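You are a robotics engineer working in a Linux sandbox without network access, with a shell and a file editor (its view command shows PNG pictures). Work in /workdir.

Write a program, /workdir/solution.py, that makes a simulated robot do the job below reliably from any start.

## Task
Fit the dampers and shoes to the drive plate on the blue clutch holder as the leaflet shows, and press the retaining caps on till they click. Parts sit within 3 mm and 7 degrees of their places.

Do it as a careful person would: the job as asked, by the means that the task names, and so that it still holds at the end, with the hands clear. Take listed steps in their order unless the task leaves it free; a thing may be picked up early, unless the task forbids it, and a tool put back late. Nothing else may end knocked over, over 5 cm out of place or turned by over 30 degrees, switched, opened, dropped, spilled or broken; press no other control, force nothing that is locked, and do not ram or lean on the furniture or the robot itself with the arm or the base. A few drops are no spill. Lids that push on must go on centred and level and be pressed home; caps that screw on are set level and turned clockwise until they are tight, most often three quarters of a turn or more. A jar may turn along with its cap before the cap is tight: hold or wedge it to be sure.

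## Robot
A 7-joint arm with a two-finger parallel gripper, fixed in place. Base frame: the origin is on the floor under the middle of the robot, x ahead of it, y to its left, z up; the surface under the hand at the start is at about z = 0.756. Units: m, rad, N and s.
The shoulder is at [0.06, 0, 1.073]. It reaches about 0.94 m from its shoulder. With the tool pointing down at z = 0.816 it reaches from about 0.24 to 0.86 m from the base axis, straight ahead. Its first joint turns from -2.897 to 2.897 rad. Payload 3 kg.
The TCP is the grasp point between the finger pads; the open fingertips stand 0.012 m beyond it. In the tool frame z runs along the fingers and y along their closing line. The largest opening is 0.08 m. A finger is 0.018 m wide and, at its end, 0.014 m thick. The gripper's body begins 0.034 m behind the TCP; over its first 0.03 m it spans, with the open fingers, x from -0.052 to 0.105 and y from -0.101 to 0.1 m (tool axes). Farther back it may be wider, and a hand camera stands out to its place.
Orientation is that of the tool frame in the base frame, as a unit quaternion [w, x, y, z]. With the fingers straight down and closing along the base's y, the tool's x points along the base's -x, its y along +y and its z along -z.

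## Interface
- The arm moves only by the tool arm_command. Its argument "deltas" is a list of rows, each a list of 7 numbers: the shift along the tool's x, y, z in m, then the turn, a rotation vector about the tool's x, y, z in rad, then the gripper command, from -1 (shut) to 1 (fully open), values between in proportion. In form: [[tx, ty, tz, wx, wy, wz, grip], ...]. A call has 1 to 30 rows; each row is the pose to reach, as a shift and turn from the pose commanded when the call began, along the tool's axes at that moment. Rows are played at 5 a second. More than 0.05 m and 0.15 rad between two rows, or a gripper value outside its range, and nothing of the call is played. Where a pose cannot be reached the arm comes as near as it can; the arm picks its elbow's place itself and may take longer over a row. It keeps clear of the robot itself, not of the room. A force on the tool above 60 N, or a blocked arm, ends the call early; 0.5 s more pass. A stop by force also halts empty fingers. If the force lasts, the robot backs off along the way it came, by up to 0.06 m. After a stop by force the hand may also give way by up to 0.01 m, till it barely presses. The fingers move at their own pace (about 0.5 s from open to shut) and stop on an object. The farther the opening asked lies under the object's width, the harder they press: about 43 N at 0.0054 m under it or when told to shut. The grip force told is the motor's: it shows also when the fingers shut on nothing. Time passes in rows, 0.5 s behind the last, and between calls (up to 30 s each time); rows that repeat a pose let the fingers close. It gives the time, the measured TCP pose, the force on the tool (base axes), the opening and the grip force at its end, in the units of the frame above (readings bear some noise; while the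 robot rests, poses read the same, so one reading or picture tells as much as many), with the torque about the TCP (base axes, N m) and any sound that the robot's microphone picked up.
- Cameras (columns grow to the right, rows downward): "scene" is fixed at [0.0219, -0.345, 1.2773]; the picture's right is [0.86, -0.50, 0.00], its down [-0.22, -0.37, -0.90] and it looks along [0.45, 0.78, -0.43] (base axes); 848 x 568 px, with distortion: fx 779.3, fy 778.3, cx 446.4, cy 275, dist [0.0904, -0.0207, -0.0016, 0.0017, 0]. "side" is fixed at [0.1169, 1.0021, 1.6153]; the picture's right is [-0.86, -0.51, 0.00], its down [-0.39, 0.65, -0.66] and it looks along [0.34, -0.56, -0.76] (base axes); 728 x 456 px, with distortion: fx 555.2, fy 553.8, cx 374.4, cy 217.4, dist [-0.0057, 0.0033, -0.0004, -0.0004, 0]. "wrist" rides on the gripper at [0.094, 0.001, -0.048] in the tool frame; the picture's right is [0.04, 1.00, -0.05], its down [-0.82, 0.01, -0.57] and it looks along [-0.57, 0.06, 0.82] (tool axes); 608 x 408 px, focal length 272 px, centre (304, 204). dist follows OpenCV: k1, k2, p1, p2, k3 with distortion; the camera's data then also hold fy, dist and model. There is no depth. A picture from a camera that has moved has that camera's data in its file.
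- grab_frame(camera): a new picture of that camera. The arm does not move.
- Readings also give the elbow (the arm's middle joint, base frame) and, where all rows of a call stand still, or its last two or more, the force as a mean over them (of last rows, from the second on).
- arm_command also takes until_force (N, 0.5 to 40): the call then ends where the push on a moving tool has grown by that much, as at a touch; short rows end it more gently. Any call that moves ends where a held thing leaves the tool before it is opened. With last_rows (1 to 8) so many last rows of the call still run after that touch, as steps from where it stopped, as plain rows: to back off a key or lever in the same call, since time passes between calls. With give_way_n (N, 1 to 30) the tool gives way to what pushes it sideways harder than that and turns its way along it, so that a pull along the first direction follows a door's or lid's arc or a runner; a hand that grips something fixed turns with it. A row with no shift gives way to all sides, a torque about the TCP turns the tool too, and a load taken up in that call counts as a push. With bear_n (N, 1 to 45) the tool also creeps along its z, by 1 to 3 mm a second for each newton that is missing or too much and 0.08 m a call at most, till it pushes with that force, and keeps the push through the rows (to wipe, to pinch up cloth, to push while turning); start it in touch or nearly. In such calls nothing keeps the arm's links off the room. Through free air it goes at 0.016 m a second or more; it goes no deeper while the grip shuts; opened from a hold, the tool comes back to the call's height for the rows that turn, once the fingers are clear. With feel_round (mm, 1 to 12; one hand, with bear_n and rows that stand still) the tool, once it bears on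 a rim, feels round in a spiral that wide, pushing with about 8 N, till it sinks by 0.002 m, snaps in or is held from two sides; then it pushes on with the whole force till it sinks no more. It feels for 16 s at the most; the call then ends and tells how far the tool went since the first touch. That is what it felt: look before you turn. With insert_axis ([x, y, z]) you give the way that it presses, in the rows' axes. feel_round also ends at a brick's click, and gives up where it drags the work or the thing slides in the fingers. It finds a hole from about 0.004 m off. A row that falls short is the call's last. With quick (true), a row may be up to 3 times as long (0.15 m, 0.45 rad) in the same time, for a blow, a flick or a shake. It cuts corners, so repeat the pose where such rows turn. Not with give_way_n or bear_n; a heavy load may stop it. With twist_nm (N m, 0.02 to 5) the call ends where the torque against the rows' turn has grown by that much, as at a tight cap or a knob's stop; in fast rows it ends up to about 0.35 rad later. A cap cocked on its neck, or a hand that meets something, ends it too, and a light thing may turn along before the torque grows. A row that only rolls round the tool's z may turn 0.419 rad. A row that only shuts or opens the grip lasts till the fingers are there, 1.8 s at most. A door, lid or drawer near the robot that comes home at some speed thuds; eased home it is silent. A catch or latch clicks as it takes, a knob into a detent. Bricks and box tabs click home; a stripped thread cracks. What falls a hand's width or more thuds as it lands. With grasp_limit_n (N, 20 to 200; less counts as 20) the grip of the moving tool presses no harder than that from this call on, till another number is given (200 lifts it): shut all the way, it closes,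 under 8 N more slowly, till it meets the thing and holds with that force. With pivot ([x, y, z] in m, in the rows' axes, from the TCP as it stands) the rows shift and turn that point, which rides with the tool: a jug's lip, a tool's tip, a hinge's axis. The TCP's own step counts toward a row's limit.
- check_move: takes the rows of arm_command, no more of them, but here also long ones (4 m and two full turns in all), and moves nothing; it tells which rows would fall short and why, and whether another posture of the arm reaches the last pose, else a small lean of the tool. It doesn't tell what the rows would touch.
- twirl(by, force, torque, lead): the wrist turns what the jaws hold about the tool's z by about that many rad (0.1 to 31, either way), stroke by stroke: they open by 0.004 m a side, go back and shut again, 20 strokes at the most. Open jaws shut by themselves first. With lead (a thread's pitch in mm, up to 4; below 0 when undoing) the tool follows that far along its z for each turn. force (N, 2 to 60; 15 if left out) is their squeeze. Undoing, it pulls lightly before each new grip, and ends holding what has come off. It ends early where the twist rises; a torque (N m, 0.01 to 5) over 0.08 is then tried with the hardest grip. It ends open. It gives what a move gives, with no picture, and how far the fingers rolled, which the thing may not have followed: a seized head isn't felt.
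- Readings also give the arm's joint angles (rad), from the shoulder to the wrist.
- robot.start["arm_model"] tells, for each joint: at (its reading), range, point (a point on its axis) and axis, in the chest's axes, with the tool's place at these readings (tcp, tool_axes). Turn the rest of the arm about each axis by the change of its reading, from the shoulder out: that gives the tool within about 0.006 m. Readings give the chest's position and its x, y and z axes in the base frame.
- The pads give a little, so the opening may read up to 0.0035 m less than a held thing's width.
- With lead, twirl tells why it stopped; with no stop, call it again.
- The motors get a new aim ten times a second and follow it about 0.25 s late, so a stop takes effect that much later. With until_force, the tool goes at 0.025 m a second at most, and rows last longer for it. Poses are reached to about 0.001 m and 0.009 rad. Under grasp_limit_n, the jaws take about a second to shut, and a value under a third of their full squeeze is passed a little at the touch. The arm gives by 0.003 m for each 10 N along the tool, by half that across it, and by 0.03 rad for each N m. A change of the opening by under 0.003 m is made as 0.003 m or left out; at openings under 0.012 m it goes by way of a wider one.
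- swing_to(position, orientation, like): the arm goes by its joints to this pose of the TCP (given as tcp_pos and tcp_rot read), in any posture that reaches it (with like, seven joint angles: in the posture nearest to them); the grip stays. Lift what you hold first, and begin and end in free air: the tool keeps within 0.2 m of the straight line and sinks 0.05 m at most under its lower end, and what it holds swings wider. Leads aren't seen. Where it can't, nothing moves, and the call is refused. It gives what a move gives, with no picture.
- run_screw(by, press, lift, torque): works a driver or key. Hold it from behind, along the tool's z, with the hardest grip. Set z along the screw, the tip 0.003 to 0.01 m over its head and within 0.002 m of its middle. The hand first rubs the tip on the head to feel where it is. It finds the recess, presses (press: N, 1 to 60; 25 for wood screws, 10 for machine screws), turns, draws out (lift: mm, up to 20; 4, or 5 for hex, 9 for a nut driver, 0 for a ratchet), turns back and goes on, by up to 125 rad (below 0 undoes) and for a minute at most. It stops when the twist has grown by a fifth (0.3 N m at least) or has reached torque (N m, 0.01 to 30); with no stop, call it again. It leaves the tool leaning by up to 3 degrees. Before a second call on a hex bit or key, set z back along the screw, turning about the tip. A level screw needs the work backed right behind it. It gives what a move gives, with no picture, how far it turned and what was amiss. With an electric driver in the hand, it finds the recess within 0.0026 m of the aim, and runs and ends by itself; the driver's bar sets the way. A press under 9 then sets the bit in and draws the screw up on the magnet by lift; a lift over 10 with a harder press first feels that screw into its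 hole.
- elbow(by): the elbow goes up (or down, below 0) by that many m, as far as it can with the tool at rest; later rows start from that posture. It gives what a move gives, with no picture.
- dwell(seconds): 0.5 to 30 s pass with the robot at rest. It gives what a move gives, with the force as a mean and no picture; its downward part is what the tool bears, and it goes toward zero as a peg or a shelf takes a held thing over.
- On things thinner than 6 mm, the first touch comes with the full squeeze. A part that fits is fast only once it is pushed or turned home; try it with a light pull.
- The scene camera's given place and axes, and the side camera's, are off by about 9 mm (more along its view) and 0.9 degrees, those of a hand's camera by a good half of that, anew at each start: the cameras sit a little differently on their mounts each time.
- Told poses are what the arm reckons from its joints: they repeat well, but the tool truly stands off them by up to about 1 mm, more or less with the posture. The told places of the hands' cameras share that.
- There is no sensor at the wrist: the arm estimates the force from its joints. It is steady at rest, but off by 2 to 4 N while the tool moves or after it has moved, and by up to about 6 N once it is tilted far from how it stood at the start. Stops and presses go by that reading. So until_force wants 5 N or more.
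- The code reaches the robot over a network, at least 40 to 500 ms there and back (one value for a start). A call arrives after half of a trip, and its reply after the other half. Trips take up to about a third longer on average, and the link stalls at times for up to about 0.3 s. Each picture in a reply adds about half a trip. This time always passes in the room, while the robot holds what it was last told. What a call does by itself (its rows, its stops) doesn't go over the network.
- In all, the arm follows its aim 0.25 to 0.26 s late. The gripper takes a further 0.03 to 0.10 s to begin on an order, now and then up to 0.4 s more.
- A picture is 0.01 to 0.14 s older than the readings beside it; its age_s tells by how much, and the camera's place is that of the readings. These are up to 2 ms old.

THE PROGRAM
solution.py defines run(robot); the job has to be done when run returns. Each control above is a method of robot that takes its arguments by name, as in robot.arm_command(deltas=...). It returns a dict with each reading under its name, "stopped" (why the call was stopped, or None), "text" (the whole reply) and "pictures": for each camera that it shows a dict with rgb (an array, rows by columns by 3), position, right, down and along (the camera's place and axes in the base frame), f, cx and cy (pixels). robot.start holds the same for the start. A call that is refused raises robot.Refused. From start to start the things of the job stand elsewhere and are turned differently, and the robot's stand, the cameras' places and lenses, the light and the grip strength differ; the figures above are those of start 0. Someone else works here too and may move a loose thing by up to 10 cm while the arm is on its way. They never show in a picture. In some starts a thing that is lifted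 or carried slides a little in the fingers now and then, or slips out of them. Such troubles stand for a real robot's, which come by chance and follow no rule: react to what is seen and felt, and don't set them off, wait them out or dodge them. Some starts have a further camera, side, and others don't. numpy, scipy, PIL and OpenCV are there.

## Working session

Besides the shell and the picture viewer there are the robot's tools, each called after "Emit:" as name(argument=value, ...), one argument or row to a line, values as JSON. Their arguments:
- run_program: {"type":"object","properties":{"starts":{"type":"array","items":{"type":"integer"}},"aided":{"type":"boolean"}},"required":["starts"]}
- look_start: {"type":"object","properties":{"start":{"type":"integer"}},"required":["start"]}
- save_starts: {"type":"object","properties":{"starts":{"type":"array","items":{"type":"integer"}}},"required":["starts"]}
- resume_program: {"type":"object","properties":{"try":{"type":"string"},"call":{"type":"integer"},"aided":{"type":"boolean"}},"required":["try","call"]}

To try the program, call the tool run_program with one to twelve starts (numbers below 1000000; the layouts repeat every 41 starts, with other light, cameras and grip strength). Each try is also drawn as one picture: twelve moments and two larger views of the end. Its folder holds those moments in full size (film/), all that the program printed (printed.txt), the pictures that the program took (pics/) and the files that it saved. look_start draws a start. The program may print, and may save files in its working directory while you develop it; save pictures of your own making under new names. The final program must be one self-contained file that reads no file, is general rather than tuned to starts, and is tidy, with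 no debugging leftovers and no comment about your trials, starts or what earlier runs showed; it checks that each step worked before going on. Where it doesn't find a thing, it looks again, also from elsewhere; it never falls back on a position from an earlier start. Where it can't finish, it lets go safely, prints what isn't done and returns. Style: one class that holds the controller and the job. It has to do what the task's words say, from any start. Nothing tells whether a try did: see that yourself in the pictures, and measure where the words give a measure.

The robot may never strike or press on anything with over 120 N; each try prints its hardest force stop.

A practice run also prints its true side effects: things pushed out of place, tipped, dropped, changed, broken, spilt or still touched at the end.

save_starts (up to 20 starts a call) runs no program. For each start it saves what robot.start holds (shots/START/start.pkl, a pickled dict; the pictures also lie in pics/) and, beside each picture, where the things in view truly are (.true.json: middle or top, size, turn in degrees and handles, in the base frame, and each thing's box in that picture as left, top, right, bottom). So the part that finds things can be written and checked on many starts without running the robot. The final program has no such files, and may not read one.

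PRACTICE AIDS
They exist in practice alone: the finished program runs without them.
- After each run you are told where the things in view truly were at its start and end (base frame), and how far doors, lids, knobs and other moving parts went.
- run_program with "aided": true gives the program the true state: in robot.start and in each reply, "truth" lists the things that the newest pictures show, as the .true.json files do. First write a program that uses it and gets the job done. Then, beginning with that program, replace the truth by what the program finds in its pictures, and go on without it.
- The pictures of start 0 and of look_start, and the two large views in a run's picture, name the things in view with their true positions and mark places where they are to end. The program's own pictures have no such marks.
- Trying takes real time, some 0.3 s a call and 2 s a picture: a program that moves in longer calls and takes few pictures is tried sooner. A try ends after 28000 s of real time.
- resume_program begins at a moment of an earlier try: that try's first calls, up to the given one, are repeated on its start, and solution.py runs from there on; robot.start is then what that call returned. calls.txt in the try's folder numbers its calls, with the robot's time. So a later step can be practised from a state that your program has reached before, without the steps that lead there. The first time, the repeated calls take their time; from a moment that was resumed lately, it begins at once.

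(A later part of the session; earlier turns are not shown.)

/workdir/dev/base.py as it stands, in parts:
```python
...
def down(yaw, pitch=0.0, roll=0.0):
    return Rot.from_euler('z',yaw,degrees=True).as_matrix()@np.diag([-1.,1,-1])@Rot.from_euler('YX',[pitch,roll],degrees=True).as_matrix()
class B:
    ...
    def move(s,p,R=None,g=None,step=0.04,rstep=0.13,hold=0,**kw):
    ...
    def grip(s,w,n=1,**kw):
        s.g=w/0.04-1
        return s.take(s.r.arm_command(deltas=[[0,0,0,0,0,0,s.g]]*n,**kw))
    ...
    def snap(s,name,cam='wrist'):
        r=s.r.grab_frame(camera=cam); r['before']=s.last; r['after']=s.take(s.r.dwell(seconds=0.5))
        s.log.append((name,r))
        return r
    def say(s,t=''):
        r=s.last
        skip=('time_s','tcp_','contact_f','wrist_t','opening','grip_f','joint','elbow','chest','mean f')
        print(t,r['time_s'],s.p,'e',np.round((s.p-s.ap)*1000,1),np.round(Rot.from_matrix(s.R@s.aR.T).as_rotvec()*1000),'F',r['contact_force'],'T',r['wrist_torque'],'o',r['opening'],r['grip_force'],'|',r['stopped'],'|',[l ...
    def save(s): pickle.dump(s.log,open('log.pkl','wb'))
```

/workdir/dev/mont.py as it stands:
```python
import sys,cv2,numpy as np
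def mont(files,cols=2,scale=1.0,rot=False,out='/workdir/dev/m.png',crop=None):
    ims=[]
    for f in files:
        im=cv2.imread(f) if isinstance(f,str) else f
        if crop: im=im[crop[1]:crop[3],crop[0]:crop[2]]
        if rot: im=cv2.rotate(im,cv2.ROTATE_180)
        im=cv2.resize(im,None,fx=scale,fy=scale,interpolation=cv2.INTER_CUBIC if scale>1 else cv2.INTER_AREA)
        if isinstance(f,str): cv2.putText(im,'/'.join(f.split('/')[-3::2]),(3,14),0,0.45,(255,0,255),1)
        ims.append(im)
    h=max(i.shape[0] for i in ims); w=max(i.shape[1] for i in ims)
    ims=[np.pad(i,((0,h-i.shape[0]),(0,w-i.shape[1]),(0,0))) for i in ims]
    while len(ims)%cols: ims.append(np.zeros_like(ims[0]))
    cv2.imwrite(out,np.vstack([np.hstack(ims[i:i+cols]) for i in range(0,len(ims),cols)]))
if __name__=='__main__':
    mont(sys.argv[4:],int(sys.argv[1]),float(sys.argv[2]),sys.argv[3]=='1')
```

Emit:
run_program(
  starts=[0],
  aided=true,
)

```text
start 0: the program ran to its end; ended at 176 s after 92 calls; force stops 0; side effects: none; picture: runs/007_start0/film.png
truly, at the start (base frame, m): clutch holder middle [0.424, 0.302, 0.788], turned -172.0 degrees; rubber damper middle [0.434, 0.124, 0.773], turned 129.0 degrees; clutch shoe middle [0.34, 0.517, 0.774], turned -133.0 degrees; rubber damper middle [0.403, 0.172, 0.773], turned -38.0 degrees; clutch shoe middle [0.428, 0.512, 0.774], turned -25.0 degrees; rubber damper middle [0.477, 0.105, 0.773], turned 145.0 degrees; clutch shoe middle [0.548, 0.45, 0.764], turned -46.0 degrees; retaining cap middle [0.511, 0.096, 0.772], turned 33.0 degrees; retaining cap middle [0.557, 0.128, 0.772], turned -115.0 degrees; retaining cap middle [0.592, 0.127, 0.762], turned -138.0 degrees; damper board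 middle [0.483, 0.151, 0.762], turned -77.0 degrees; broken clip middle [0.603, 0.35, 0.758], turned -93.0 degrees
truly, at the end (base frame, m): clutch holder middle [0.424, 0.302, 0.788], turned -172.0 degrees; rubber damper middle [0.434, 0.124, 0.773], turned 129.0 degrees; clutch shoe middle [0.34, 0.517, 0.774], turned -133.0 degrees; rubber damper middle [0.403, 0.172, 0.773], turned -38.0 degrees; clutch shoe middle [0.428, 0.512, 0.774], turned -25.0 degrees; rubber damper middle [0.477, 0.105, 0.773], turned 145.0 degrees; clutch shoe middle [0.548, 0.45, 0.764], turned -46.0 degrees; retaining cap middle [0.511, 0.096, 0.772], turned 33.0 degrees; retaining cap middle [0.557, 0.128, 0.772], turned -115.0 degrees; retaining cap middle [0.592, 0.127, 0.762], turned -138.0 degrees; shoe board middle [0.416, 0.51, 0.762], turned -84.0 degrees; clutch leaflet middle [0.653, 0.737, 0.883], turned -77.0 degrees
 0. 0.] F [0.0, -2.1, 1.3] T [0.01, 0.09, -0.23] o 0.0197 0.1 | stopped in row 3: the force on the tool changed by as much as was asked; the commanded pose now lies on the row's line, as far along as the tool got | ["stopped in row 3: the force on the tool changed by as much as was asked; the commanded pose now lies on the row's line, as far along as the tool got"]
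touch 40 0 97.5 [0.28   0.6602 0.7717] e [0. 0. 0.] [0. 0. 0.] F [-0.1, -0.9, 1.3] T [0.05, 0.13, -0.17] o 0.0197 0.0 | stopped in row 30: the force on the tool changed by as much as was asked; the commanded pose now lies on the row's line, as far along as the tool got | ["stopped in row 30: the force on the tool changed by as much as was asked; the commanded pose now lies on the row's line, as far along as the tool got"]
touch 50 0 121.6 [0.2797 0.6606 0.7709] e [0. 0. 0.] [0. 0. 0.] F [-0.9, -4.1, 1.6] T [0.25, 0.13, -0.09] o 0.0196 0.0 | stopped in row 3: the force on the tool changed by as much as was asked; the commanded pose now lies on the row's line, as far along as the tool got | ["stopped in row 3: the force on the tool changed by as much as was asked; the commanded pose now lies on the row's line, as far along as the tool got"]
touch 60 0 146.7 [0.2803 0.6593 0.7702] e [0. 0. 0.] [0. 0. 0.] F [-0.7, -2.1, 3.1] T [0.04, 0.14, -0.21] o 0.0196 0.1 | stopped in row 3: the force on the tool changed by as much as was asked; the commanded pose now lies on the row's line, as far along as the tool got | ["stopped in row 3: the force on the tool changed by as much as was asked; the commanded pose now lies on the row's line, as far along as the tool got"]
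touch 0 15 161.4 [0.2797 0.6601 0.7745] e [0. 0. 0.] [0. 0. 0.] F [1.1, -0.7, 2.8] T [-0.19, 0.16, -0.03] o 0.0197 0.1 | stopped in row 30: the force on the tool changed by as much as was asked; the commanded pose now lies on the row's line, as far along as the tool got | ["stopped in row 30: the force on the tool changed by as much as was asked; the commanded pose now lies on the row's line, as far along as the tool got"]
touch 0 25 173.1 [0.2804 0.66   0.7776] e [0. 0. 0.] [0. 0. 0.] F [-1.1, -0.6, 1.9] T [-0.05, -0.12, -0.23] o 0.0197 0.7 | stopped in row 28: the force on the tool changed by as much as was asked; the commanded pose now lies on the row's line, as far along as the tool got | ["stopped in row 28: the force on the tool changed by as much as was asked; the commanded pose now lies on the row's line, as far along as the tool got"]
```

```bash
cd /workdir; cut -c1-300 runs/007_start0/printed.txt | head -36
```

```text
mv 2.2 [0.5298 0.3    0.8498] e [-0.2  0.  -0.2] [-1.  2. -0.] F [0.0, -0.5, 0.8] T [-0.06, 0.06, -0.03] o 0.0799 0.2 | None | []
dwell 3.8 [0.5299 0.2998 0.85  ] e [-0.1 -0.2  0. ] [ 4.  1. -2.] F [0.3, -0.5, 0.3] T [-0.07, 0.08, -0.04] o 0.0799 0.1 | None | []
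[0, 0, -0.01] 5.1 [0.53   0.2996 0.8403] e [ 0.  -0.4  0.3] [ 4.  1. -2.] F [0.3, -0.2, 0.7] T [-0.03, 0.03, 0.12] o 0.0799 0.1 | None | []
   hold 6.7 [0.53   0.2996 0.8405] e [ 0.  -0.4  0.5] [ 4.  1. -2.] F [0.3, -0.2, 0.7] T [-0.03, 0.03, 0.12] o 0.0799 0.2 | None | []
[0, 0, -0.01] 8.0 [0.5305 0.3    0.8301] e [0.5 0.  0.1] [ 4.  1. -2.] F [0.7, 0.9, -0.1] T [-0.14, 0.11, 0.09] o 0.0799 0.1 | None | []
   hold 9.6 [0.5304 0.2998 0.8301] e [ 0.4 -0.2  0.1] [ 4.  1. -2.] F [0.7, 0.8, -0.1] T [-0.13, 0.1, 0.09] o 0.0799 0.1 | None | []
[0.0005, 0, 0] 10.5 [0.5304 0.2998 0.8301] e [-0.1 -0.2  0.1] [ 4.  1. -2.] F [0.7, 0.8, -0.2] T [-0.14, 0.1, 0.08] o 0.0799 0.0 | None | []
   hold 12.1 [0.5304 0.2998 0.8301] e [-0.1 -0.2  0.1] [ 4.  1. -2.] F [0.6, 0.8, -0.1] T [-0.13, 0.09, 0.08] o 0.0799 0.0 | None | []
[0.0005, 0, 0] 13.0 [0.5304 0.2998 0.8301] e [-0.6 -0.2  0.1] [ 4.  1. -2.] F [0.6, 0.8, -0.1] T [-0.14, 0.1, 0.09] o 0.0799 0.1 | None | []
   hold 14.6 [0.5304 0.2998 0.8301] e [-0.6 -0.2  0.1] [ 4.  1. -2.] F [0.6, 0.9, -0.1] T [-0.14, 0.09, 0.09] o 0.0799 0.1 | None | []
[-0.0005, 0, 0] 15.5 [0.5304 0.2998 0.8301] e [-0.1 -0.2  0.1] [ 4.  1. -2.] F [0.6, 0.9, -0.1] T [-0.14, 0.09, 0.08] o 0.0799 0.1 | None | []
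   hold 17.1 [0.5304 0.2998 0.8301] e [-0.1 -0.2  0.1] [ 4.  1. -2.] F [0.6, 0.8, -0.1] T [-0.14, 0.09, 0.07] o 0.0799 0.1 | None | []
[0, 0.0003, 0] 17.9 [0.5304 0.2998 0.8301] e [-0.1 -0.5  0.1] [ 4.  1. -2.] F [0.6, 0.9, -0.1] T [-0.14, 0.09, 0.07] o 0.0799 0.1 | None | []
   hold 19.6 [0.5304 0.2998 0.8301] e [-0.1 -0.5  0.1] [ 4.  1. -2.] F [0.7, 0.8, -0.1] T [-0.14, 0.09, 0.07] o 0.0799 0.0 | None | []
[0, -0.0003, 0] 20.4 [0.5304 0.2998 0.8301] e [-0.1 -0.2  0.1] [ 4.  1. -2.] F [0.7, 0.8, -0.1] T [-0.14, 0.09, 0.07] o 0.0799 0.0 | None | []
   hold 22.1 [0.5304 0.2998 0.8301] e [-0.1 -0.2  0.1] [ 4.  1. -2.] F [0.7, 0.9, -0.2] T [-0.15, 0.08, 0.07] o 0.0799 0.0 | None | []
[0, 0, 0.01] 23.3 [0.5299 0.2995 0.8398] e [-0.6 -0.5 -0.2] [ 4.  1. -2.] F [0.2, 0.7, -1.3] T [-0.23, 0.02, -0.14] o 0.0799 0.1 | None | []
   hold 25.0 [0.53   0.2996 0.8397] e [-0.5 -0.4 -0.3] [ 4.  1. -2.] F [0.3, 0.7, -1.3] T [-0.23, 0.03, -0.14] o 0.0799 0.1 | None | []
[0.01, 0, 0] 26.4 [0.5408 0.2997 0.8405] e [ 0.3 -0.3  0.5] [ 4.  1. -2.] F [-0.3, 0.6, -0.5] T [-0.16, 0.0, -0.06] o 0.0799 0.0 | None | []
   hold 28.0 [0.5407 0.2996 0.8404] e [ 0.2 -0.4  0.4] [ 4.  1. -2.] F [-0.7, 0.5, -0.7] T [-0.15, -0.03, -0.08] o 0.0799 0.0 | None | []
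[0, 0, -0.02] 29.9 [0.5403 0.3002 0.8201] e [-0.2  0.2  0.1] [ 4.  1. -2.] F [1.2, -0.1, -0.3] T [0.1, 0.17, -0.06] o 0.0799 0.1 | None | []
   hold 31.5 [0.5404 0.3001 0.8201] e [-0.1  0.1  0.1] [ 4.  1. -2.] F [1.1, -0.2, -0.3] T [0.12, 0.17, -0.07] o 0.0799 0.1 | None | []
[0, 0.01, 0] 32.7 [0.5406 0.3101 0.8205] e [0.1 0.1 0.5] [ 4.  1. -2.] F [0.7, -0.1, 0.9] T [0.07, 0.12, 0.07] o 0.0799 0.2 | None | []
   hold 34.4 [0.5407 0.3099 0.8205] e [ 0.2 -0.1  0.5] [ 4.  1. -2.] F [0.6, -0.1, 1.0] T [0.07, 0.11, 0.07] o 0.0799 0.1 | None | []
[0, 0, -0.002] 35.2 [0.5407 0.31   0.8182] e [0.2 0.  0.2] [ 4.  1. -2.] F [0.1, 0.2, 1.4] T [0.01, 0.05, 0.17] o 0.0799 0.1 | None | []
   hold 36.9 [0.5407 0.3099 0.8182] e [ 0.2 -0.1  0.2] [ 4.  1. -2.] F [0.1, 0.2, 1.4] T [0.02, 0.05, 0.16] o 0.0799 0.1 | None | []
[0, 0, -0.002] 37.7 [0.5404 0.31   0.8159] e [-0.1  0.  -0.1] [ 4.  1. -2.] F [-0.5, 0.6, 1.4] T [-0.11, 0.02, 0.17] o 0.0799 0.0 | None | []
   hold 39.4 [0.5405 0.31   0.8161] e [0.  0.  0.1] [ 4.  1. -2.] F [-0.5, 0.6, 1.5] T [-0.1, 0.03, 0.17] o 0.0799 0.0 | None | []
low 41.6 [0.5404 0.3102 0.7793] e [-0.1  0.2 -0.7] [ 4.  1. -2.] F [0.5, 0.6, -0.4] T [-0.04, 0.21, -0.06] o 0.0197 0.0 | None | []
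touch 45.0 [0.5405 0.3098 0.7687] e [0. 0. 0.] [0. 0. 0.] F [-0.7, 0.7, 1.8] T [-0.18, -0.02, -0.02] o 0.0197 0.1 | stopped in row 14: the force on the tool changed by as much as was asked; the commanded pose now lies on the row's line, as far along as the tool got | ["stopped in row 14: the force o
dwell 46.7 [0.5405 0.3098 0.7687] e [0. 0. 0.] [0. 0. 0.] F [-0.6, 0.8, 1.6] T [-0.17, -0.01, 0.0] o 0.0197 0.1 | None | []
press 47.5 [0.5405 0.3098 0.7686] e [0.  0.  2.9] [-3. -3. -2.] F [-3.2, -0.2, 8.2] T [-0.3, -0.01, -0.04] o 0.0196 0.1 | None | []
dwell 50.1 [0.5405 0.3098 0.7686] e [0.  0.  2.9] [-3. -3. -2.] F [-3.0, -0.2, 8.1] T [-0.28, 0.0, -0.03] o 0.0196 0.1 | None | []
press 51.0 [0.5405 0.3098 0.7686] e [0.  0.  5.9] [-4. -1. -2.] F [-5.2, -1.6, 14.8] T [-0.33, 0.08, -0.05] o 0.0196 0.1 | None | []
up 51.8 [0.5407 0.3104 0.7787] e [ 0.2  0.6 -0. ] [0. 0. 0.] F [-0.1, 0.9, -1.8] T [-0.06, 0.02, -0.05] o 0.0197 0.1 | None | []
hold 53.5 [0.5409 0.3102 0.7788] e [0.4 0.4 0.1] [0. 0. 0.] F [-0.1, 1.0, -1.6] T [-0.06, 0.03, -0.05] o 0.0197 0.1 | None | []
```

```bash
cd /workdir; grep "^touch" runs/007_start0/printed.txt | cut -c1-120; ls runs/007_start0/pics | grep png; python3 -c "
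import sys,glob
sys.path.insert(0,'dev')
from mont import mont
f=sorted(glob.glob('runs/007_start0/pics/*side.png'))[1:7]
mont(f,3,0.7)
"
```

```text
touch 45.0 [0.5405 0.3098 0.7687] e [0. 0. 0.] [0. 0. 0.] F [-0.7, 0.7, 1.8] T [-0.18, -0.02, -0.02] o 0.0197 0.1 | stop
touch -15 0 65.8 [0.279  0.6597 0.7704] e [0. 0. 0.] [0. 0. 0.] F [0.0, -1.7, 2.1] T [-0.05, 0.04, -0.18] o 0.0197 0.0 |
touch -25 0 78.9 [0.2799 0.6598 0.7712] e [0. 0. 0.] [0. 0. 0.] F [0.0, -2.1, 1.3] T [0.01, 0.09, -0.23] o 0.0197 0.1 | 
touch 40 0 97.5 [0.28   0.6602 0.7717] e [0. 0. 0.] [0. 0. 0.] F [-0.1, -0.9, 1.3] T [0.05, 0.13, -0.17] o 0.0197 0.0 | 
touch 50 0 121.6 [0.2797 0.6606 0.7709] e [0. 0. 0.] [0. 0. 0.] F [-0.9, -4.1, 1.6] T [0.25, 0.13, -0.09] o 0.0196 0.0 |
touch 60 0 146.7 [0.2803 0.6593 0.7702] e [0. 0. 0.] [0. 0. 0.] F [-0.7, -2.1, 3.1] T [0.04, 0.14, -0.21] o 0.0196 0.1 |
touch 0 15 161.4 [0.2797 0.6601 0.7745] e [0. 0. 0.] [0. 0. 0.] F [1.1, -0.7, 2.8] T [-0.19, 0.16, -0.03] o 0.0197 0.1 |
touch 0 25 173.1 [0.2804 0.66   0.7776] e [0. 0. 0.] [0. 0. 0.] F [-1.1, -0.6, 1.9] T [-0.05, -0.12, -0.23] o 0.0197 0.7
000_scene.png
000_side.png
000_wrist.png
053_side.png
062_side.png
073_side.png
086_side.png
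099_side.png
107_side.png
115_side.png
```

View /workdir/dev/m.png

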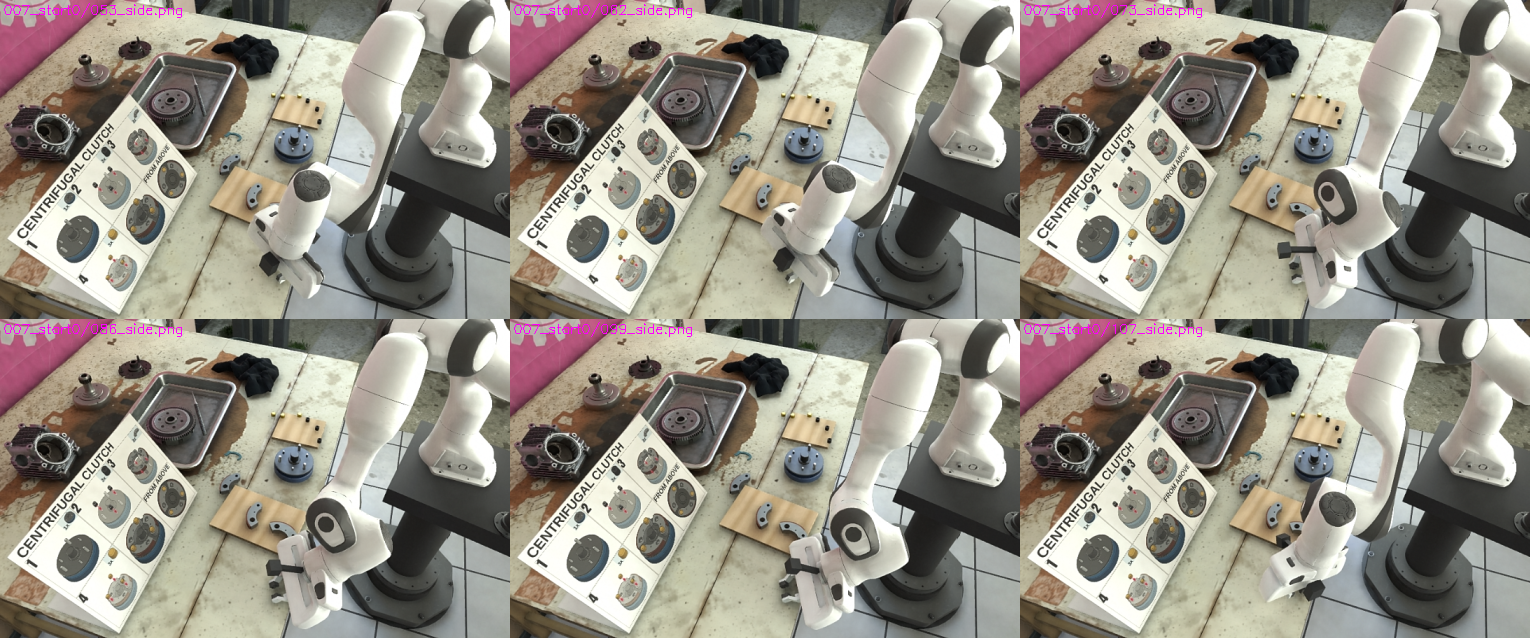

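```bash
cd /workdir; cat > dev/cal.py <<'E'
import numpy as np, cv2, pickle, time, itertools
from scipy.spatial.transform import Rotation as Rot
from scipy.optimize import least_squares
np.set_printoptions(precision=4,suppress=True,linewidth=200)
def rv(w): return Rot.from_rotvec(w).as_matrix()
class View:
    fix=np.zeros(6); intr=np.array([0,-0.5,-0.5])
    def __init__(s,pic,opening=0.08):
        s.rgb=pic['rgb']; s.t0=np.array(pic['position'],float)
        s.R0=Rot.from_matrix(np.array([pic['right'],pic['down'],pic['along']]).T).as_matrix()
        s.f0=pic['f']; s.c0=np.array([pic['cx'],pic['cy']]); s.own=np.zeros(6)
        s.gray=cv2.cvtColor(s.rgb,cv2.COLOR_RGB2GRAY).astype(np.float32); s.upd()
    def upd(s):
        s.R=rv(s.own[3:])@s.R0@rv(View.fix[3:]); s.t=s.t0+s.R0@View.fix[:3]+s.own[:3]
        s.f=s.f0+View.intr[0]; s.c=s.c0+View.intr[1:3]
    def proj(s,P):
        c=(P-s.t)@s.R
        return c[...,:2]/np.maximum(c[...,2:],1e-3)*s.f+s.c
    def ray(s,uv):
        n=(uv-s.c)/s.f
        return np.concatenate([n,np.ones_like(n[...,:1])],-1)@s.R.T
    def back(s,uv,z):
        d=s.ray(uv); return s.t+d*((z-s.t[2])/d[...,2:])
    def sample(s,img,P):
        uv=s.proj(P).astype(np.float32)
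        return cv2.remap(img,uv[...,0],uv[...,1],cv2.INTER_CUBIC)
def grid(c,z,half,res):
    a=np.arange(-half,half,res); X,Y=np.meshgrid(c[0]+a,c[1]+a)
    return np.dstack([X,Y,np.full_like(X,z)])
def calibrate(V,c,z,own=False,intr=False):
    for res,rad,sc in [(0.0015,20,0.002),(0.0008,6,0.0005),(0.0007,4,0.0002)]:
        G=grid(c,z,0.2,res); O=[];M=[]
        for v in V:
            m=np.ones(v.gray.shape,np.float32); m[285:]=0
            d=G-v.t
            ok=(v.sample(m,G)>0.99)&(np.hypot(d[...,0],d[...,1])<1.6*-d[...,2])&(np.hypot(G[...,0]-c[0],G[...,1]-c[1])>0.07)
            o=np.log(np.maximum(v.sample(v.gray,G),0)+10); O.append(o-cv2.GaussianBlur(o,(0,0),6)); M.append(cv2.erode(ok.astype(np.uint8),np.ones((25,25)),borderValue=0))
        pairs=[]; h=11
        for i,j in itertools.combinations(range(len(V)),2):
            pts=cv2.goodFeaturesToTrack(O[i],60,0.01,12,mask=M[i]&M[j],blockSize=9)
            if pts is None: continue
            A=[];B=[]
            for x,y in pts.reshape(-1,2).astype(int):
                e=h+rad
                if min(x,y)<e or max(x,y)>=len(G)-e: continue
                r=cv2.matchTemplate(O[j][y-e:y+e+1,x-e:x+e+1],O[i][y-h:y+h+1,x-h:x+h+1],cv2.TM_CCOEFF_NORMED)
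                _,pk,_,(u,w)=cv2.minMaxLoc(r)
                if pk<0.8 or not(0<u<2*rad and 0<w<2*rad): continue
                gx=np.array([r[w,u+1]-r[w,u-1],r[w+1,u]-r[w-1,u]])/2
                xy=(r[w+1,u+1]+r[w-1,u-1]-r[w+1,u-1]-r[w-1,u+1])/4
                Hs=np.array([[r[w,u+1]+r[w,u-1]-2*pk,xy],[xy,r[w+1,u]+r[w-1,u]-2*pk]])
                dd=-np.linalg.solve(Hs,gx)
                if abs(dd).max()>1: continue
                A.append(G[y,x]); B.append(G[y,x]+res*np.array([u-rad+dd[0],w-rad+dd[1],0]))
            if A: pairs.append((i,V[i].proj(np.array(A)),j,V[j].proj(np.array(B))))
        last=sc<0.0003
        def f(x):
            View.fix=x[:6]*1e-3
            if intr and last: View.intr=x[7:10]
            for k,v in enumerate(V):
                if own and last: v.own=x[10+6*k:16+6*k]*1e-3
                v.upd()
            r=np.concatenate([(V[i].back(a,z+x[6]*1e-3)-V[j].back(b,z+x[6]*1e-3))[:,:2] for i,a,j,b in pairs])/sc
            n=np.sum(r**2,1,keepdims=True)+1e-12
            f.r=np.sqrt(n)*sc*1000
            return np.r_[(r*np.sqrt(np.log1p(n)/n)).ravel(),x[:3]/5,x[3:6]/10,(x[10:].reshape(-1,6)/[.3,.3,.3,1.5,1.5,1.5]).ravel(),(x[7:10]-[0,-.5,-.5])/10]
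        x=least_squares(f,np.r_[View.fix*1e3,0,View.intr,np.zeros(6*len(V) if own and last else 0)],diff_step=None).x; f(x); z+=x[6]*1e-3
        print(len(f.r),'med %.3f'%np.median(f.r),View.fix*1000,'z %.4f'%z,View.intr)
    if own:
        for v in V: print('   ',np.round(v.own*1000,2))
    return z
if __name__=='__main__':
    L=pickle.load(open('runs/006_start0/log.pkl','rb'))
    V=[View(r['pictures']['wrist']) for n,r in L if n=='H']
    t=time.time(); z=calibrate(V,[0.424,0.302],0.765); print(time.time()-t)
    z=calibrate(V,[0.424,0.302],z,own=True,intr=True); print(time.time()-t)
    pickle.dump((View.fix,View.intr,[v.own for v in V],z),open('dev/cal0.pkl','wb'))
E
python3 dev/cal.py
```

```text
290 med 2.580 [-1.2508  2.1106  1.0787 -3.9333 -0.5442  5.986 ] z 0.7582 [ 0.  -0.5 -0.5]
707 med 0.567 [-1.3286  1.9461 -1.7586 -5.7715  0.1394  4.6222] z 0.7563 [ 0.  -0.5 -0.5]
789 med 0.371 [-1.4051  1.9676 -1.4715 -5.6056  0.3849  4.6553] z 0.7564 [ 0.  -0.5 -0.5]
2.4013895988464355
316 med 0.845 [-0.9991  2.2974  0.3185 -3.5106 -1.3622  4.8154] z 0.7574 [ 0.  -0.5 -0.5]
699 med 0.539 [-1.2734  1.9012 -1.7727 -5.9478 -0.1026  4.6375] z 0.7563 [ 0.  -0.5 -0.5]
795 med 0.170 [-1.2749  2.3362 -2.2136 -6.1771 -0.1342  5.8546] z 0.7573 [ 0.5277 -0.5261 -0.2987]
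    [-0.13  0.22 -0.26  0.48  0.35 -0.29]
    [-0.01 -0.07 -0.   -0.11  1.08 -0.01]
    [-0.    0.06  0.06  0.67 -0.43 -0.24]
    [ 0.02 -0.2   0.35  1.   -1.02 -0.52]
    [-0.13 -0.13  0.06  0.52 -0.4  -0.89]
    [ 0.21  0.13 -0.14  1.01  0.5   0.4 ]
    [-0.18 -0.11 -0.08  0.5  -0.49 -1.08]
    [-0.08  0.1   0.36  0.42  0.43 -0.51]
    [ 0.05  0.11  0.09 -0.14  0.04 -0.23]
    [ 0.13 -0.04 -0.08  1.17  0.08  0.71]
    [ 0.05 -0.07 -0.17  0.32 -0.79  0.36]
    [ 0.15 -0.   -0.09  0.8   0.1   1.49]
    [-0.08 -0.01 -0.1   1.28 -0.25  0.43]
6.738609313964844
```

```bash
cd /workdir; cat > dev/t1.py <<'E'
import sys; sys.path.insert(0,'dev')
from cal import *
from mont import mont
L=pickle.load(open('runs/006_start0/log.pkl','rb'))
View.fix,View.intr,own,z=pickle.load(open('dev/cal0.pkl','rb'))
V=[View(r['pictures']['wrist']) for n,r in L if n=='H']
g=lambda x:(255*(x/255.)**0.7).astype(np.uint8)[...,::-1]
mont([g(V[3].rgb[70:320,160:450])],1,4.5,True)
E
python3 dev/t1.py
```

```text
(no output)
```

View /workdir/dev/m.png

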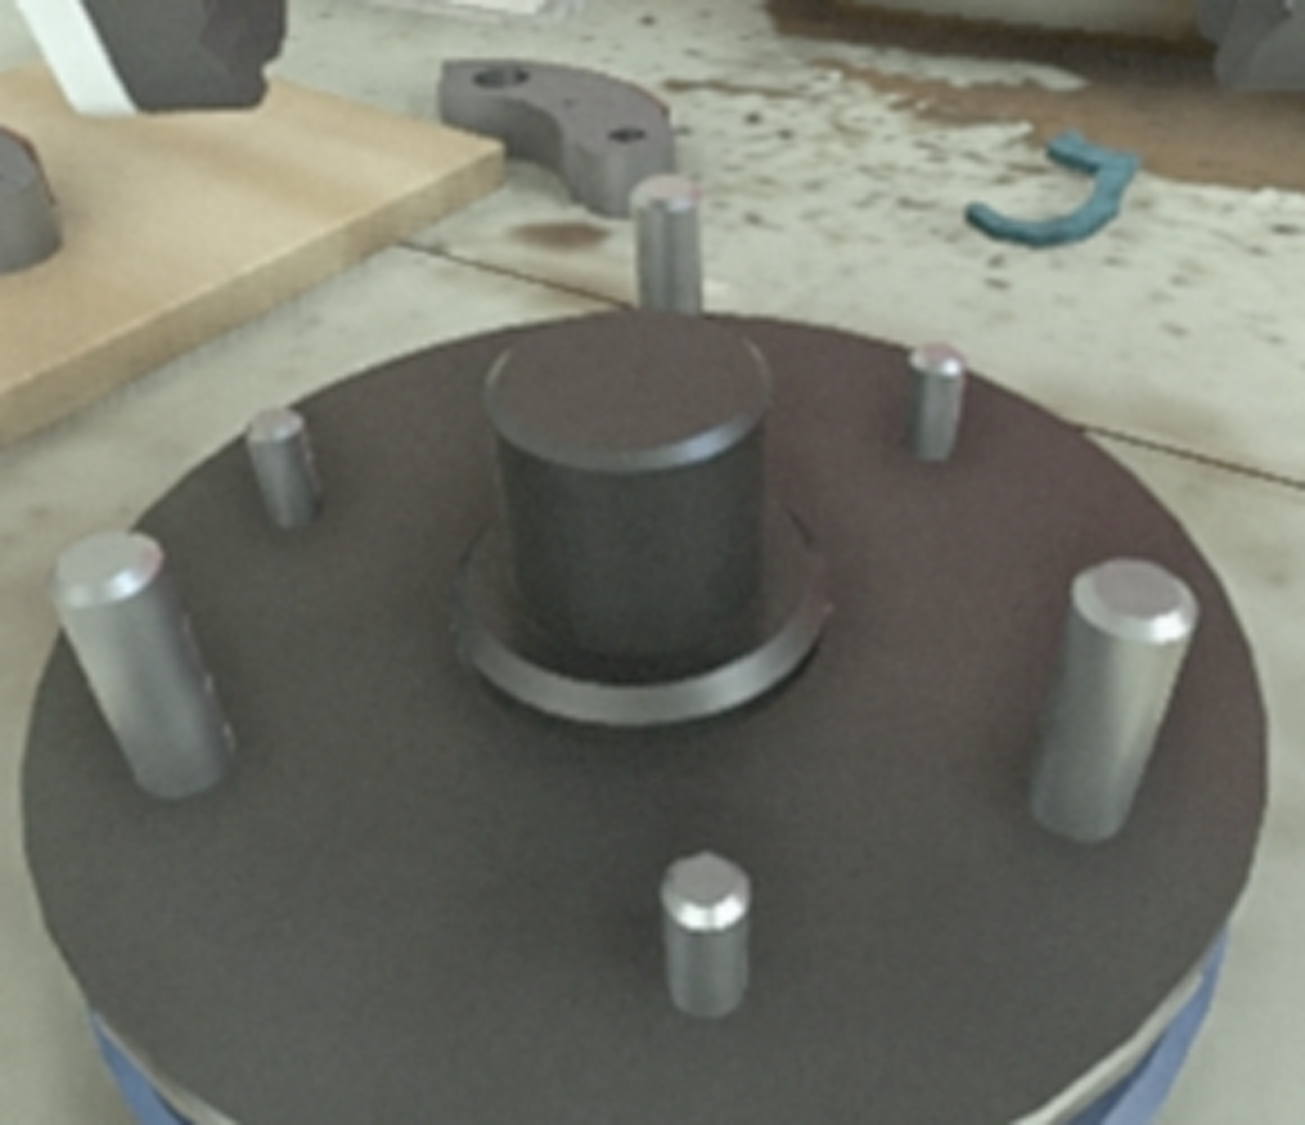

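```bash
cd /workdir; cat > dev/geo.py <<'E'
import sys; sys.path.insert(0,'dev')
from cal import *
from mont import mont
from scipy.ndimage import map_coordinates, gaussian_filter1d
A=np.linspace(0,2*np.pi,48,endpoint=False)
def ring(r,z,c=(0,0),A=A): return np.c_[c[0]+r*np.cos(A),c[1]+r*np.sin(A),np.full(len(A),z)]
def lathe(prof,c=(0,0),A=A): return np.vstack([ring(r,z,c,A) for r,z in prof])
def samples(v,P,kind,step=2.0):
    uv=v.proj(P)
    if kind=='hull':
        idx=cv2.convexHull(uv.astype(np.float32),returnPoints=False).ravel(); idx=np.r_[idx,idx[0]]
    elif kind=='loop': idx=np.r_[np.arange(len(P)),0]
    else: idx=np.arange(len(P))
    seg=np.diff(uv[idx],axis=0); l=np.linalg.norm(seg,axis=1)+1e-9; cum=np.r_[0,np.cumsum(l)]
    s=np.arange(step/2,cum[-1],step); k=np.searchsorted(cum,s)-1; w=(s-cum[k])/l[k]
    n=np.c_[seg[k,1],-seg[k,0]]/l[k,None]
    return idx[k],idx[k+1],w[:,None],n
def search(v,uv,n,sig):
    L=int(np.ceil(2.5*sig))+2; s=np.arange(-L,L+.01,0.25)
    q=(uv[:,None]+s[None,:,None]*n[:,None]).astype(np.float32)
    pr=cv2.remap(cv2.GaussianBlur(v.rgb.astype(np.float32),(0,0),0.6),q[...,0],q[...,1],cv2.INTER_LANCZOS4)
    g=np.linalg.norm(gaussian_filter1d(pr,2,axis=1,order=1),axis=2)*4/np.sqrt(3)
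    pk=np.zeros_like(g); pk[:,1:-1]=g[:,1:-1]*((g[:,1:-1]>g[:,2:])&(g[:,1:-1]>=g[:,:-2]))
    k=np.argmax(np.sqrt(pk)*np.exp(-s**2/2/sig**2),1).clip(1,len(s)-2); i=np.arange(len(k))
    a,b,c=g[i,k-1],g[i,k],g[i,k+1]
    off=s[k]+0.25*np.clip(0.5*(a-c)/(a+c-2*b-1e-9),-1,1)
    ins=(uv[:,0]>5)&(uv[:,0]<602)&(uv[:,1]>5)&(uv[:,1]<290)
    return off,b**2/(b**2+36)*ins
def fit(V,model,x,sigs,own=True,prior=None):
    x=np.array(x,float); nx=len(x); o=np.concatenate([v.own*1e3 for v in V])
    for sig in sigs:
        M=model(x); D=[]
        for v in V:
            d=[]
            for P,kind in M:
                a,b,w,n=samples(v,P,kind); uv=v.proj(P[a]*(1-w)+P[b]*w)
                off,wt=search(v,uv,n,sig); d.append((a,b,w,n,uv+n*off[:,None],np.sqrt(wt/(1+(off/(sig*0.6))**2)**2)))
            D.append(d)
        def f(y):
            M=model(y[:nx]); r=[]
            for k,(v,d) in enumerate(zip(V,D)):
                if len(y)>nx: v.own=y[nx+6*k:nx+6*k+6]*1e-3; v.upd()
                for (P,kind),(a,b,w,n,t,wt) in zip(M,d): r.append(np.sum((v.proj(P[a]*(1-w)+P[b]*w)-t)*n,1)*wt)
            f.r=np.concatenate(r)
            return np.r_[f.r/0.6,(y[nx:].reshape(-1,6)/[.3,.3,.3,1.5,1.5,1.5]).ravel(),(y[:nx]-x)*0.3]
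        y=least_squares(f,np.r_[x,o] if own and sig<2 else x,max_nfev=3,method='trf').x; f(y); x=y[:nx]
        if len(y)>nx: o=y[nx:]
    print('rms',np.sqrt(np.mean(f.r**2)))
    return x
def draw(v,M,k=4,pad=15):
    al=np.vstack([v.proj(P) for P,_ in M]); lo=np.maximum(al.min(0)-pad,0).astype(int); hi=(al.max(0)+pad).astype(int)
    im=(255*(v.rgb[lo[1]:hi[1],lo[0]:hi[0],::-1]/255.)**0.7).astype(np.uint8)
    im=cv2.resize(im,None,fx=k,fy=k,interpolation=cv2.INTER_CUBIC)
    for P,kind in M:
        a,b,w,n=samples(v,P,kind)
        for p in (v.proj(P[a]*(1-w)+P[b]*w)-lo+.5)*k-.5: cv2.circle(im,tuple(np.round(p).astype(int).tolist()),1,(0,0,255),-1)
    return im
def place(M,t,R): return [(P@R.T*1e-3+np.array(t)*1e-3,k) for P,k in M]
def pol(r,a): return r*np.array([np.cos(np.radians(a)),np.sin(np.radians(a))])
def holder(x):
    X,Y,Z,yaw,Rp,R1,r1,h1,R2,a2,r2,h2,rh,hh,c1,c2=x
    M=[(ring(Rp,0,A=np.linspace(0,2*np.pi,120,endpoint=False)),'loop'),(ring(rh,hh),'loop')]
    for k in range(3):
        M.append((lathe([(r1,0),(r1,h1-c1),(r1-c1,h1)],pol(R1,120*k)),'hull'))
        M.append((lathe([(r2,0),(r2,h2-c2),(r2-c2,h2)],pol(R2,120*k+a2)),'hull'))
        M.append((ring(r1-c1,h1,pol(R1,120*k)),'loop')); M.append((ring(r2-c2,h2,pol(R2,120*k+a2)),'loop'))
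    return place(M,[X,Y,Z],rv([0,0,np.radians(yaw)]))
if __name__=='__main__':
    L=pickle.load(open('runs/006_start0/log.pkl','rb'))
    View.fix,View.intr,own,z=pickle.load(open('dev/cal0.pkl','rb'))
    V=[View(r['pictures']['wrist']) for n,r in L if n=='H']
    for v,o in zip(V,own): v.own=o; v.upd()
    x=[424,302,796,40,54,43,4,23,40,72,2.7,11,12,23,1,.8]
    x=fit(V,holder,x,[5,4,3,2,2,1.5,1,1,.8,.8])
    print(dict(zip('X,Y,Z,yaw,Rp,R1,r1,h1,R2,a2,r2,h2,rh,hh,c1,c2'.split(','),np.round(x,2).tolist())))
    mont([draw(V[3],holder(x))],1,1,True)
E
python3 dev/geo.py
```

```text
rms 0.145224033008669
{'X': 423.98, 'Y': 302.21, 'Z': 793.74, 'yaw': 38.48, 'Rp': 55.04, 'R1': 41.99, 'r1': 3.91, 'h1': 23.19, 'R2': 39.07, 'a2': 71.98, 'r2': 2.57, 'h2': 11.42, 'rh': 11.86, 'hh': 25.09, 'c1': 0.97, 'c2': -0.26}
```

View /workdir/dev/m.png

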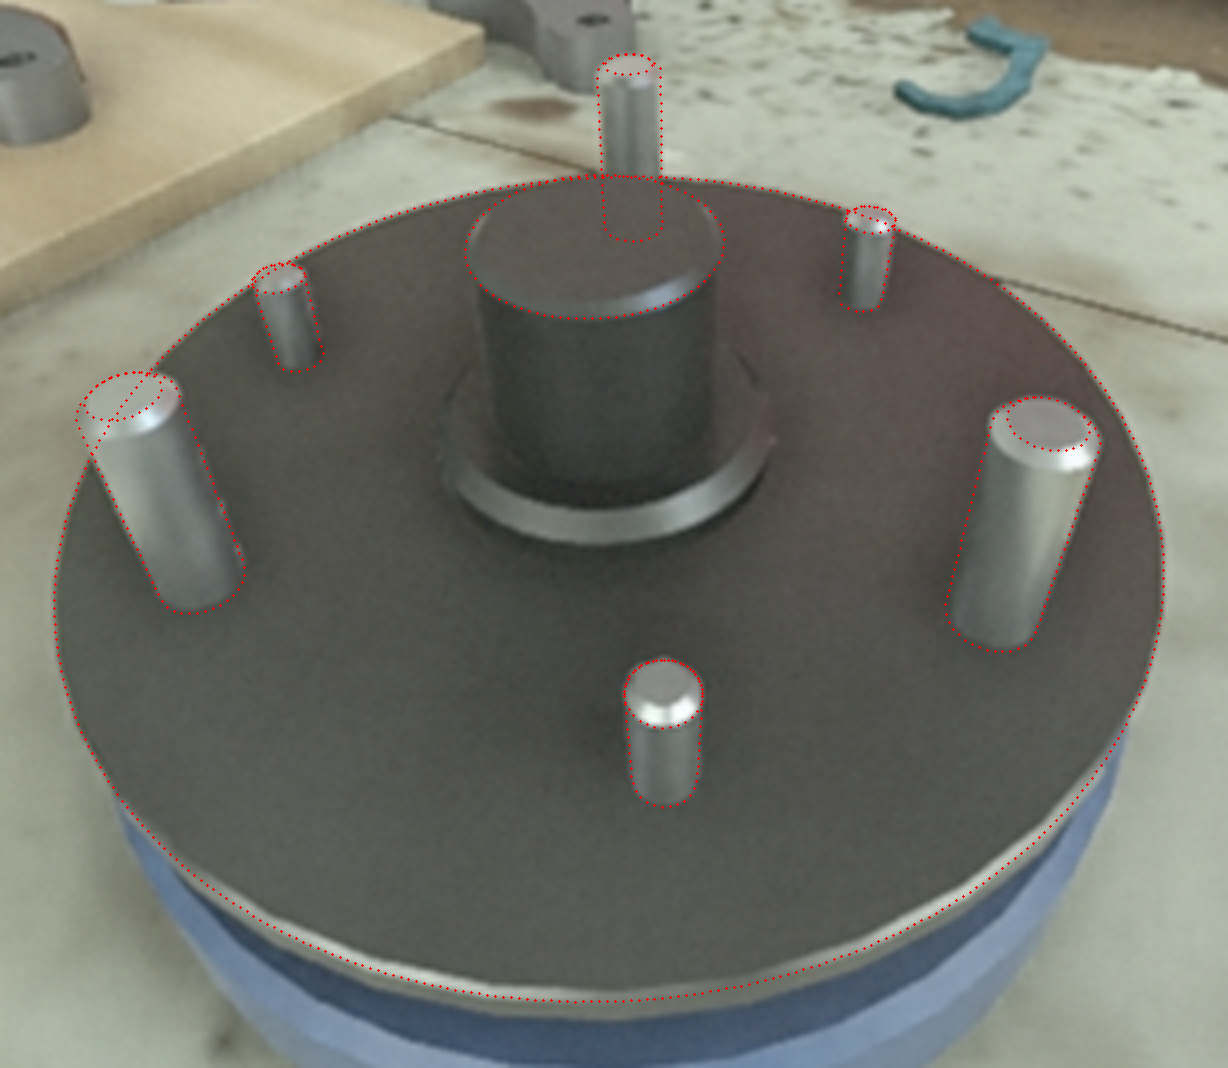

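```bash
cd /workdir; cat > dev/geo2.py <<'E'
import sys; sys.path.insert(0,'dev')
from geo import *
def arc(r,a,b,z,c=(0,0),n=30): return ring(r,z,c,np.radians(np.linspace(a,b,n)))
names='X,Y,Z,yaw,h,ri,ro,rl,aend,rb,rp,rd,R2,a2,Rs,as_,rs,R1'.split(',')
def shoe(x):
    X,Y,Z,yaw,h,ri,ro,rl,aend,rb,rp,rd,R2,a2,Rs,as_,rs,R1=x
    M=[(arc(ri,10,aend,0),'open'),(arc(ro,12,aend,0),'open'),(arc(rl,20,aend-3,-1),'open'),(arc(rb,-160,10,0,(R1,0)),'open'),
       (np.array([[*pol(ri,aend),0],[*pol(ro,aend),0]]),'open'),
       (ring(rp,0,(R1,0)),'loop'),(ring(rd,0,pol(R2,a2)),'loop'),(ring(rs,0,pol(Rs,as_)),'loop')]
    M=[(P-[*pol(40,40),0],k) for P,k in M]
    return place(M,[X,Y,Z],rv([0,0,np.radians(yaw)]))
def damper(x):
    X,Y,Z,r,h,ri,c=x
    return place([(lathe([(r-.6,0),(r,.6),(r,h-.6),(r-.6,h)]),'hull'),(ring(ri,h),'loop')],[X,Y,Z],np.eye(3))
def cap(x):
    X,Y,Z,r,h,ri,c=x
    return place([(lathe([(r,0),(r,h-c),(ri,h)]),'hull'),(ring(ri,h),'loop')],[X,Y,Z],np.eye(3))
L=pickle.load(open('runs/006_start0/log.pkl','rb'))
View.fix,View.intr,own,z=pickle.load(open('dev/cal0.pkl','rb'))
V=[View(r['pictures']['wrist']) for n,r in L if n=='S']
x=[432,511,782,-25,14.5,30,50,52,92,11,4.3,6.8,39.07,72,39,38,1.8,42]
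x=fit(V,shoe,x,[10,8,6,5,4,3,2,2,1.5,1,1,.8,.8])
print(dict(zip(names,np.round(x,2).tolist())))
ims=[draw(V[k],shoe(x),2) for k in (0,1,2,3)]
V=[View(r['pictures']['wrist']) for n,r in L if n=='D']
x=fit(V,damper,[477,105,768,6.4,13,3,.6],[5,4,3,2,2,1.5,1,1,.8,.8]); print(x)
ims.append(draw(V[2],damper(x),6))
x=fit(V,cap,[511,96,768,7.4,11,5.4,2],[5,4,3,2,2,1.5,1,1,.8,.8]); print(x)
ims.append(draw(V[2],cap(x),6))
mont(ims,3,1,True)
E
python3 dev/geo2.py
```

```text
rms 0.11399536229897254
{'X': 435.17, 'Y': 512.73, 'Z': 782.1, 'yaw': -25.44, 'h': 14.5, 'ri': 28.65, 'ro': 51.1, 'rl': 51.37, 'aend': 94.03, 'rb': 10.52, 'rp': 4.0, 'rd': 6.83, 'R2': 38.9, 'a2': 72.08, 'Rs': 35.0, 'as_': 34.03, 'rs': 1.74, 'R1': 41.83}
rms 0.12052023234564234
[477.3715 104.299  767.7251   6.2546  12.2322   2.8229   0.6   ]
rms 0.13297009649941963
[511.065   95.5579 767.5951   7.25    10.7651   5.3403   2.1652]
```

View /workdir/dev/m.png

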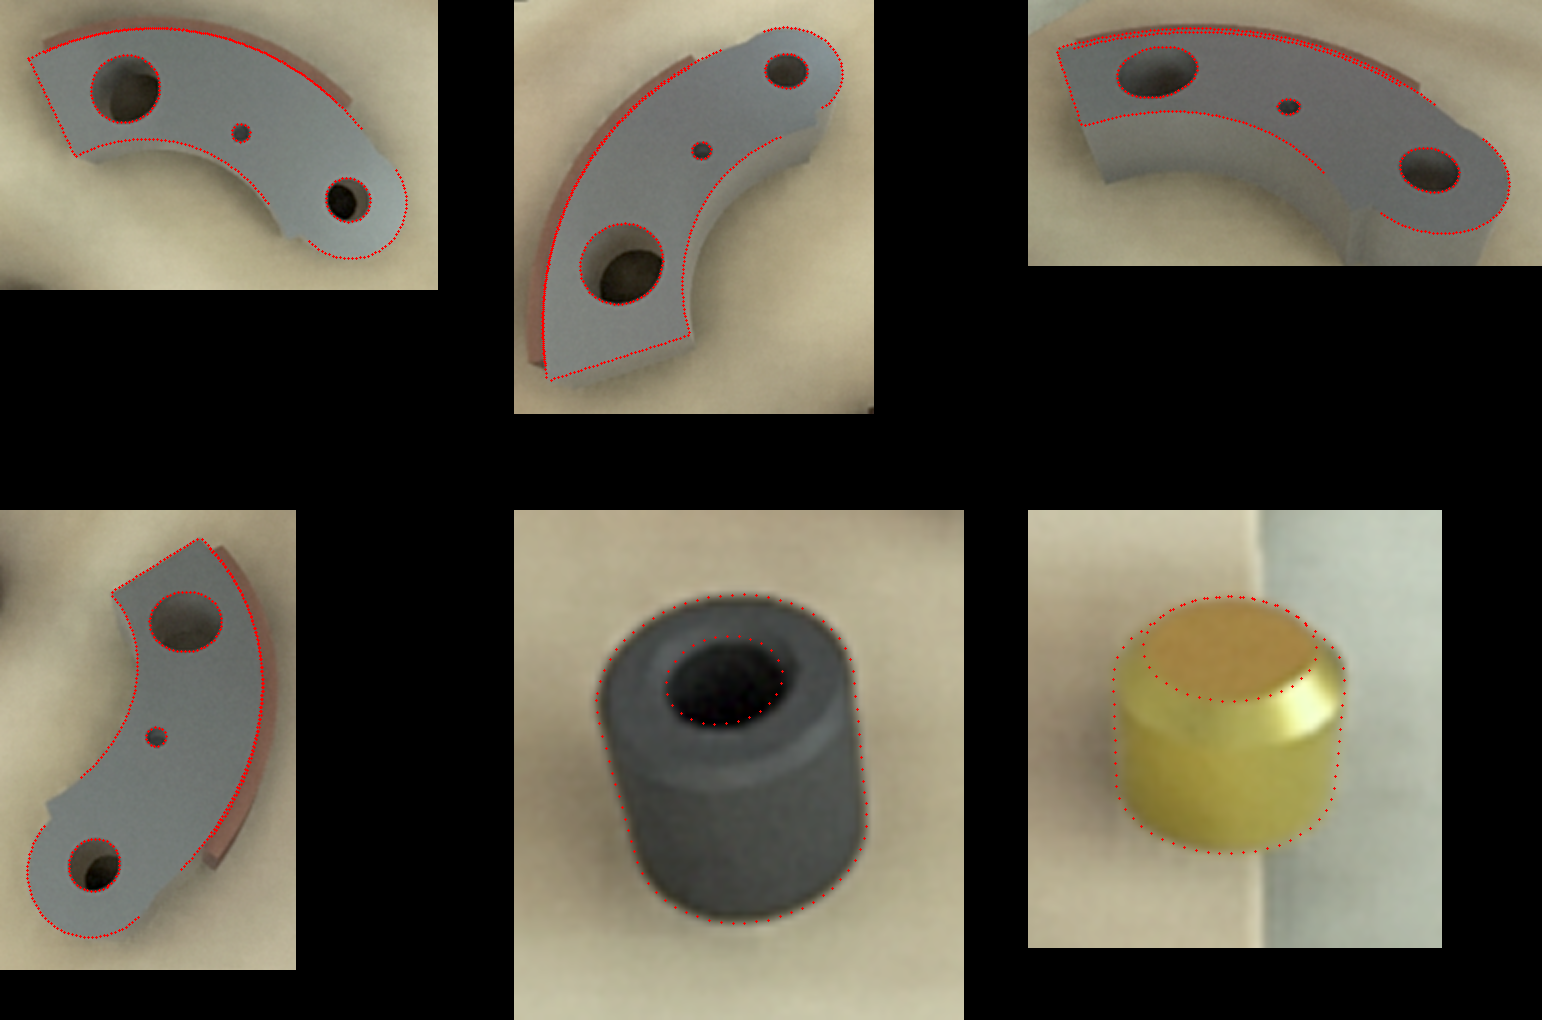

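```bash
cd /workdir; sed -i "s/,'|',r\['stopped'\],'|',\[l for l in/,'|',[l[:28] if l.startswith('stopped in row') and 'as much as was asked' in l else l for l in/" dev/base.py; cat dev/base.py > solution.py; cat >> solution.py <<'E'
def pol(r,a): return r*np.array([np.cos(np.radians(a)),np.sin(np.radians(a)),0])
def run(robot):
    b=B(robot)
    H=np.array([0.42398,0.30221,0.79374]); Y=38.48; U=np.array([0,0,1.])
    R=down(20)
    for k,(D,off) in enumerate([([.4774,.1043,.767],0),([.434,.124,.767],0.001),([.403,.172,.767],0.0)]):
        D=np.array(D)
        b.move(D+U*0.1,R,g=-0.3); b.move(D+U*0.0145,R,step=0.015); b.say('at'); b.snap('pre')
        b.grip(0,grasp_limit_n=20 if k else 200); b.say('grip')
        b.move(D+U*0.1,R); b.snap('held')
        P=H+pol(.03907,Y+72+120*k)+[off,0,0]
        b.move(P+U*0.07,R); b.move(P+U*0.0295,R,step=0.01,hold=2); b.say('above'); b.snap('above')
        b.move(P+U*0.012,R,step=0.001,until_force=6); b.say('ins')
        b.move(b.ap-U*0.003,R,step=0.001); b.say('push')
        b.grip(0.018); b.say('open')
        b.move(P+U*0.07,R,step=0.01); b.snap('after')
    S=np.array([.43517,.51273,.7821]); ya=-25.44
    C=S-pol(.040,40+ya)
    G=C+pol(.0405,45+ya)
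    R=down(45+ya+90)
    b.move(G+U*0.1,R,g=0); b.move(G+U*0.001,R,step=0.015); b.say('at'); b.snap('pre')
    b.grip(0,grasp_limit_n=200); b.say('grip')
    b.move(G+U*0.1,R); b.snap('held')
    P=H+pol(.0405,Y+45-120)+U*0.0157; R=down(Y+45-120+90)
    b.move(P+U*0.07,R); b.move(P+U*0.026,R,step=0.01,hold=2); b.say('above'); b.snap('above')
    b.move(P-U*0.002,R,step=0.001,until_force=6); b.say('ins')
    b.move(b.ap-U*0.003,R,step=0.001); b.say('push')
    b.move(P-U*0.004,R,step=0.001,until_force=6); b.say('ins'); b.snap('in')
    b.grip(b.last['opening']+0.004); b.say('open')
    b.move(P+U*0.07,R,step=0.01); b.snap('after')
    D=np.array([.511065,.09556,.767]); R=down(20)
    b.move(D+U*0.1,R,g=-0.3); b.move(D+U*0.0145,R,step=0.015); b.say('at'); b.snap('pre')
    b.grip(0); b.say('grip')
    b.move(D+U*0.1,R); b.snap('held')
    P=H+pol(.042,Y-120)
    b.move(P+U*0.08,R); b.move(P+U*0.041,R,step=0.01,hold=2); b.say('above'); b.snap('above')
    b.move(P+U*0.026,R,step=0.001,until_force=6); b.say('ins')
    for i in range(7): b.move(b.ap-U*0.003,R,step=0.001); b.say('push')
    b.move(b.p,R); b.say('relax')
    b.grip(0.02); b.say('open')
    b.move(P+U*0.07,R,step=0.01); b.snap('after')
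    b.save()
E
```

```text
(no output)
```

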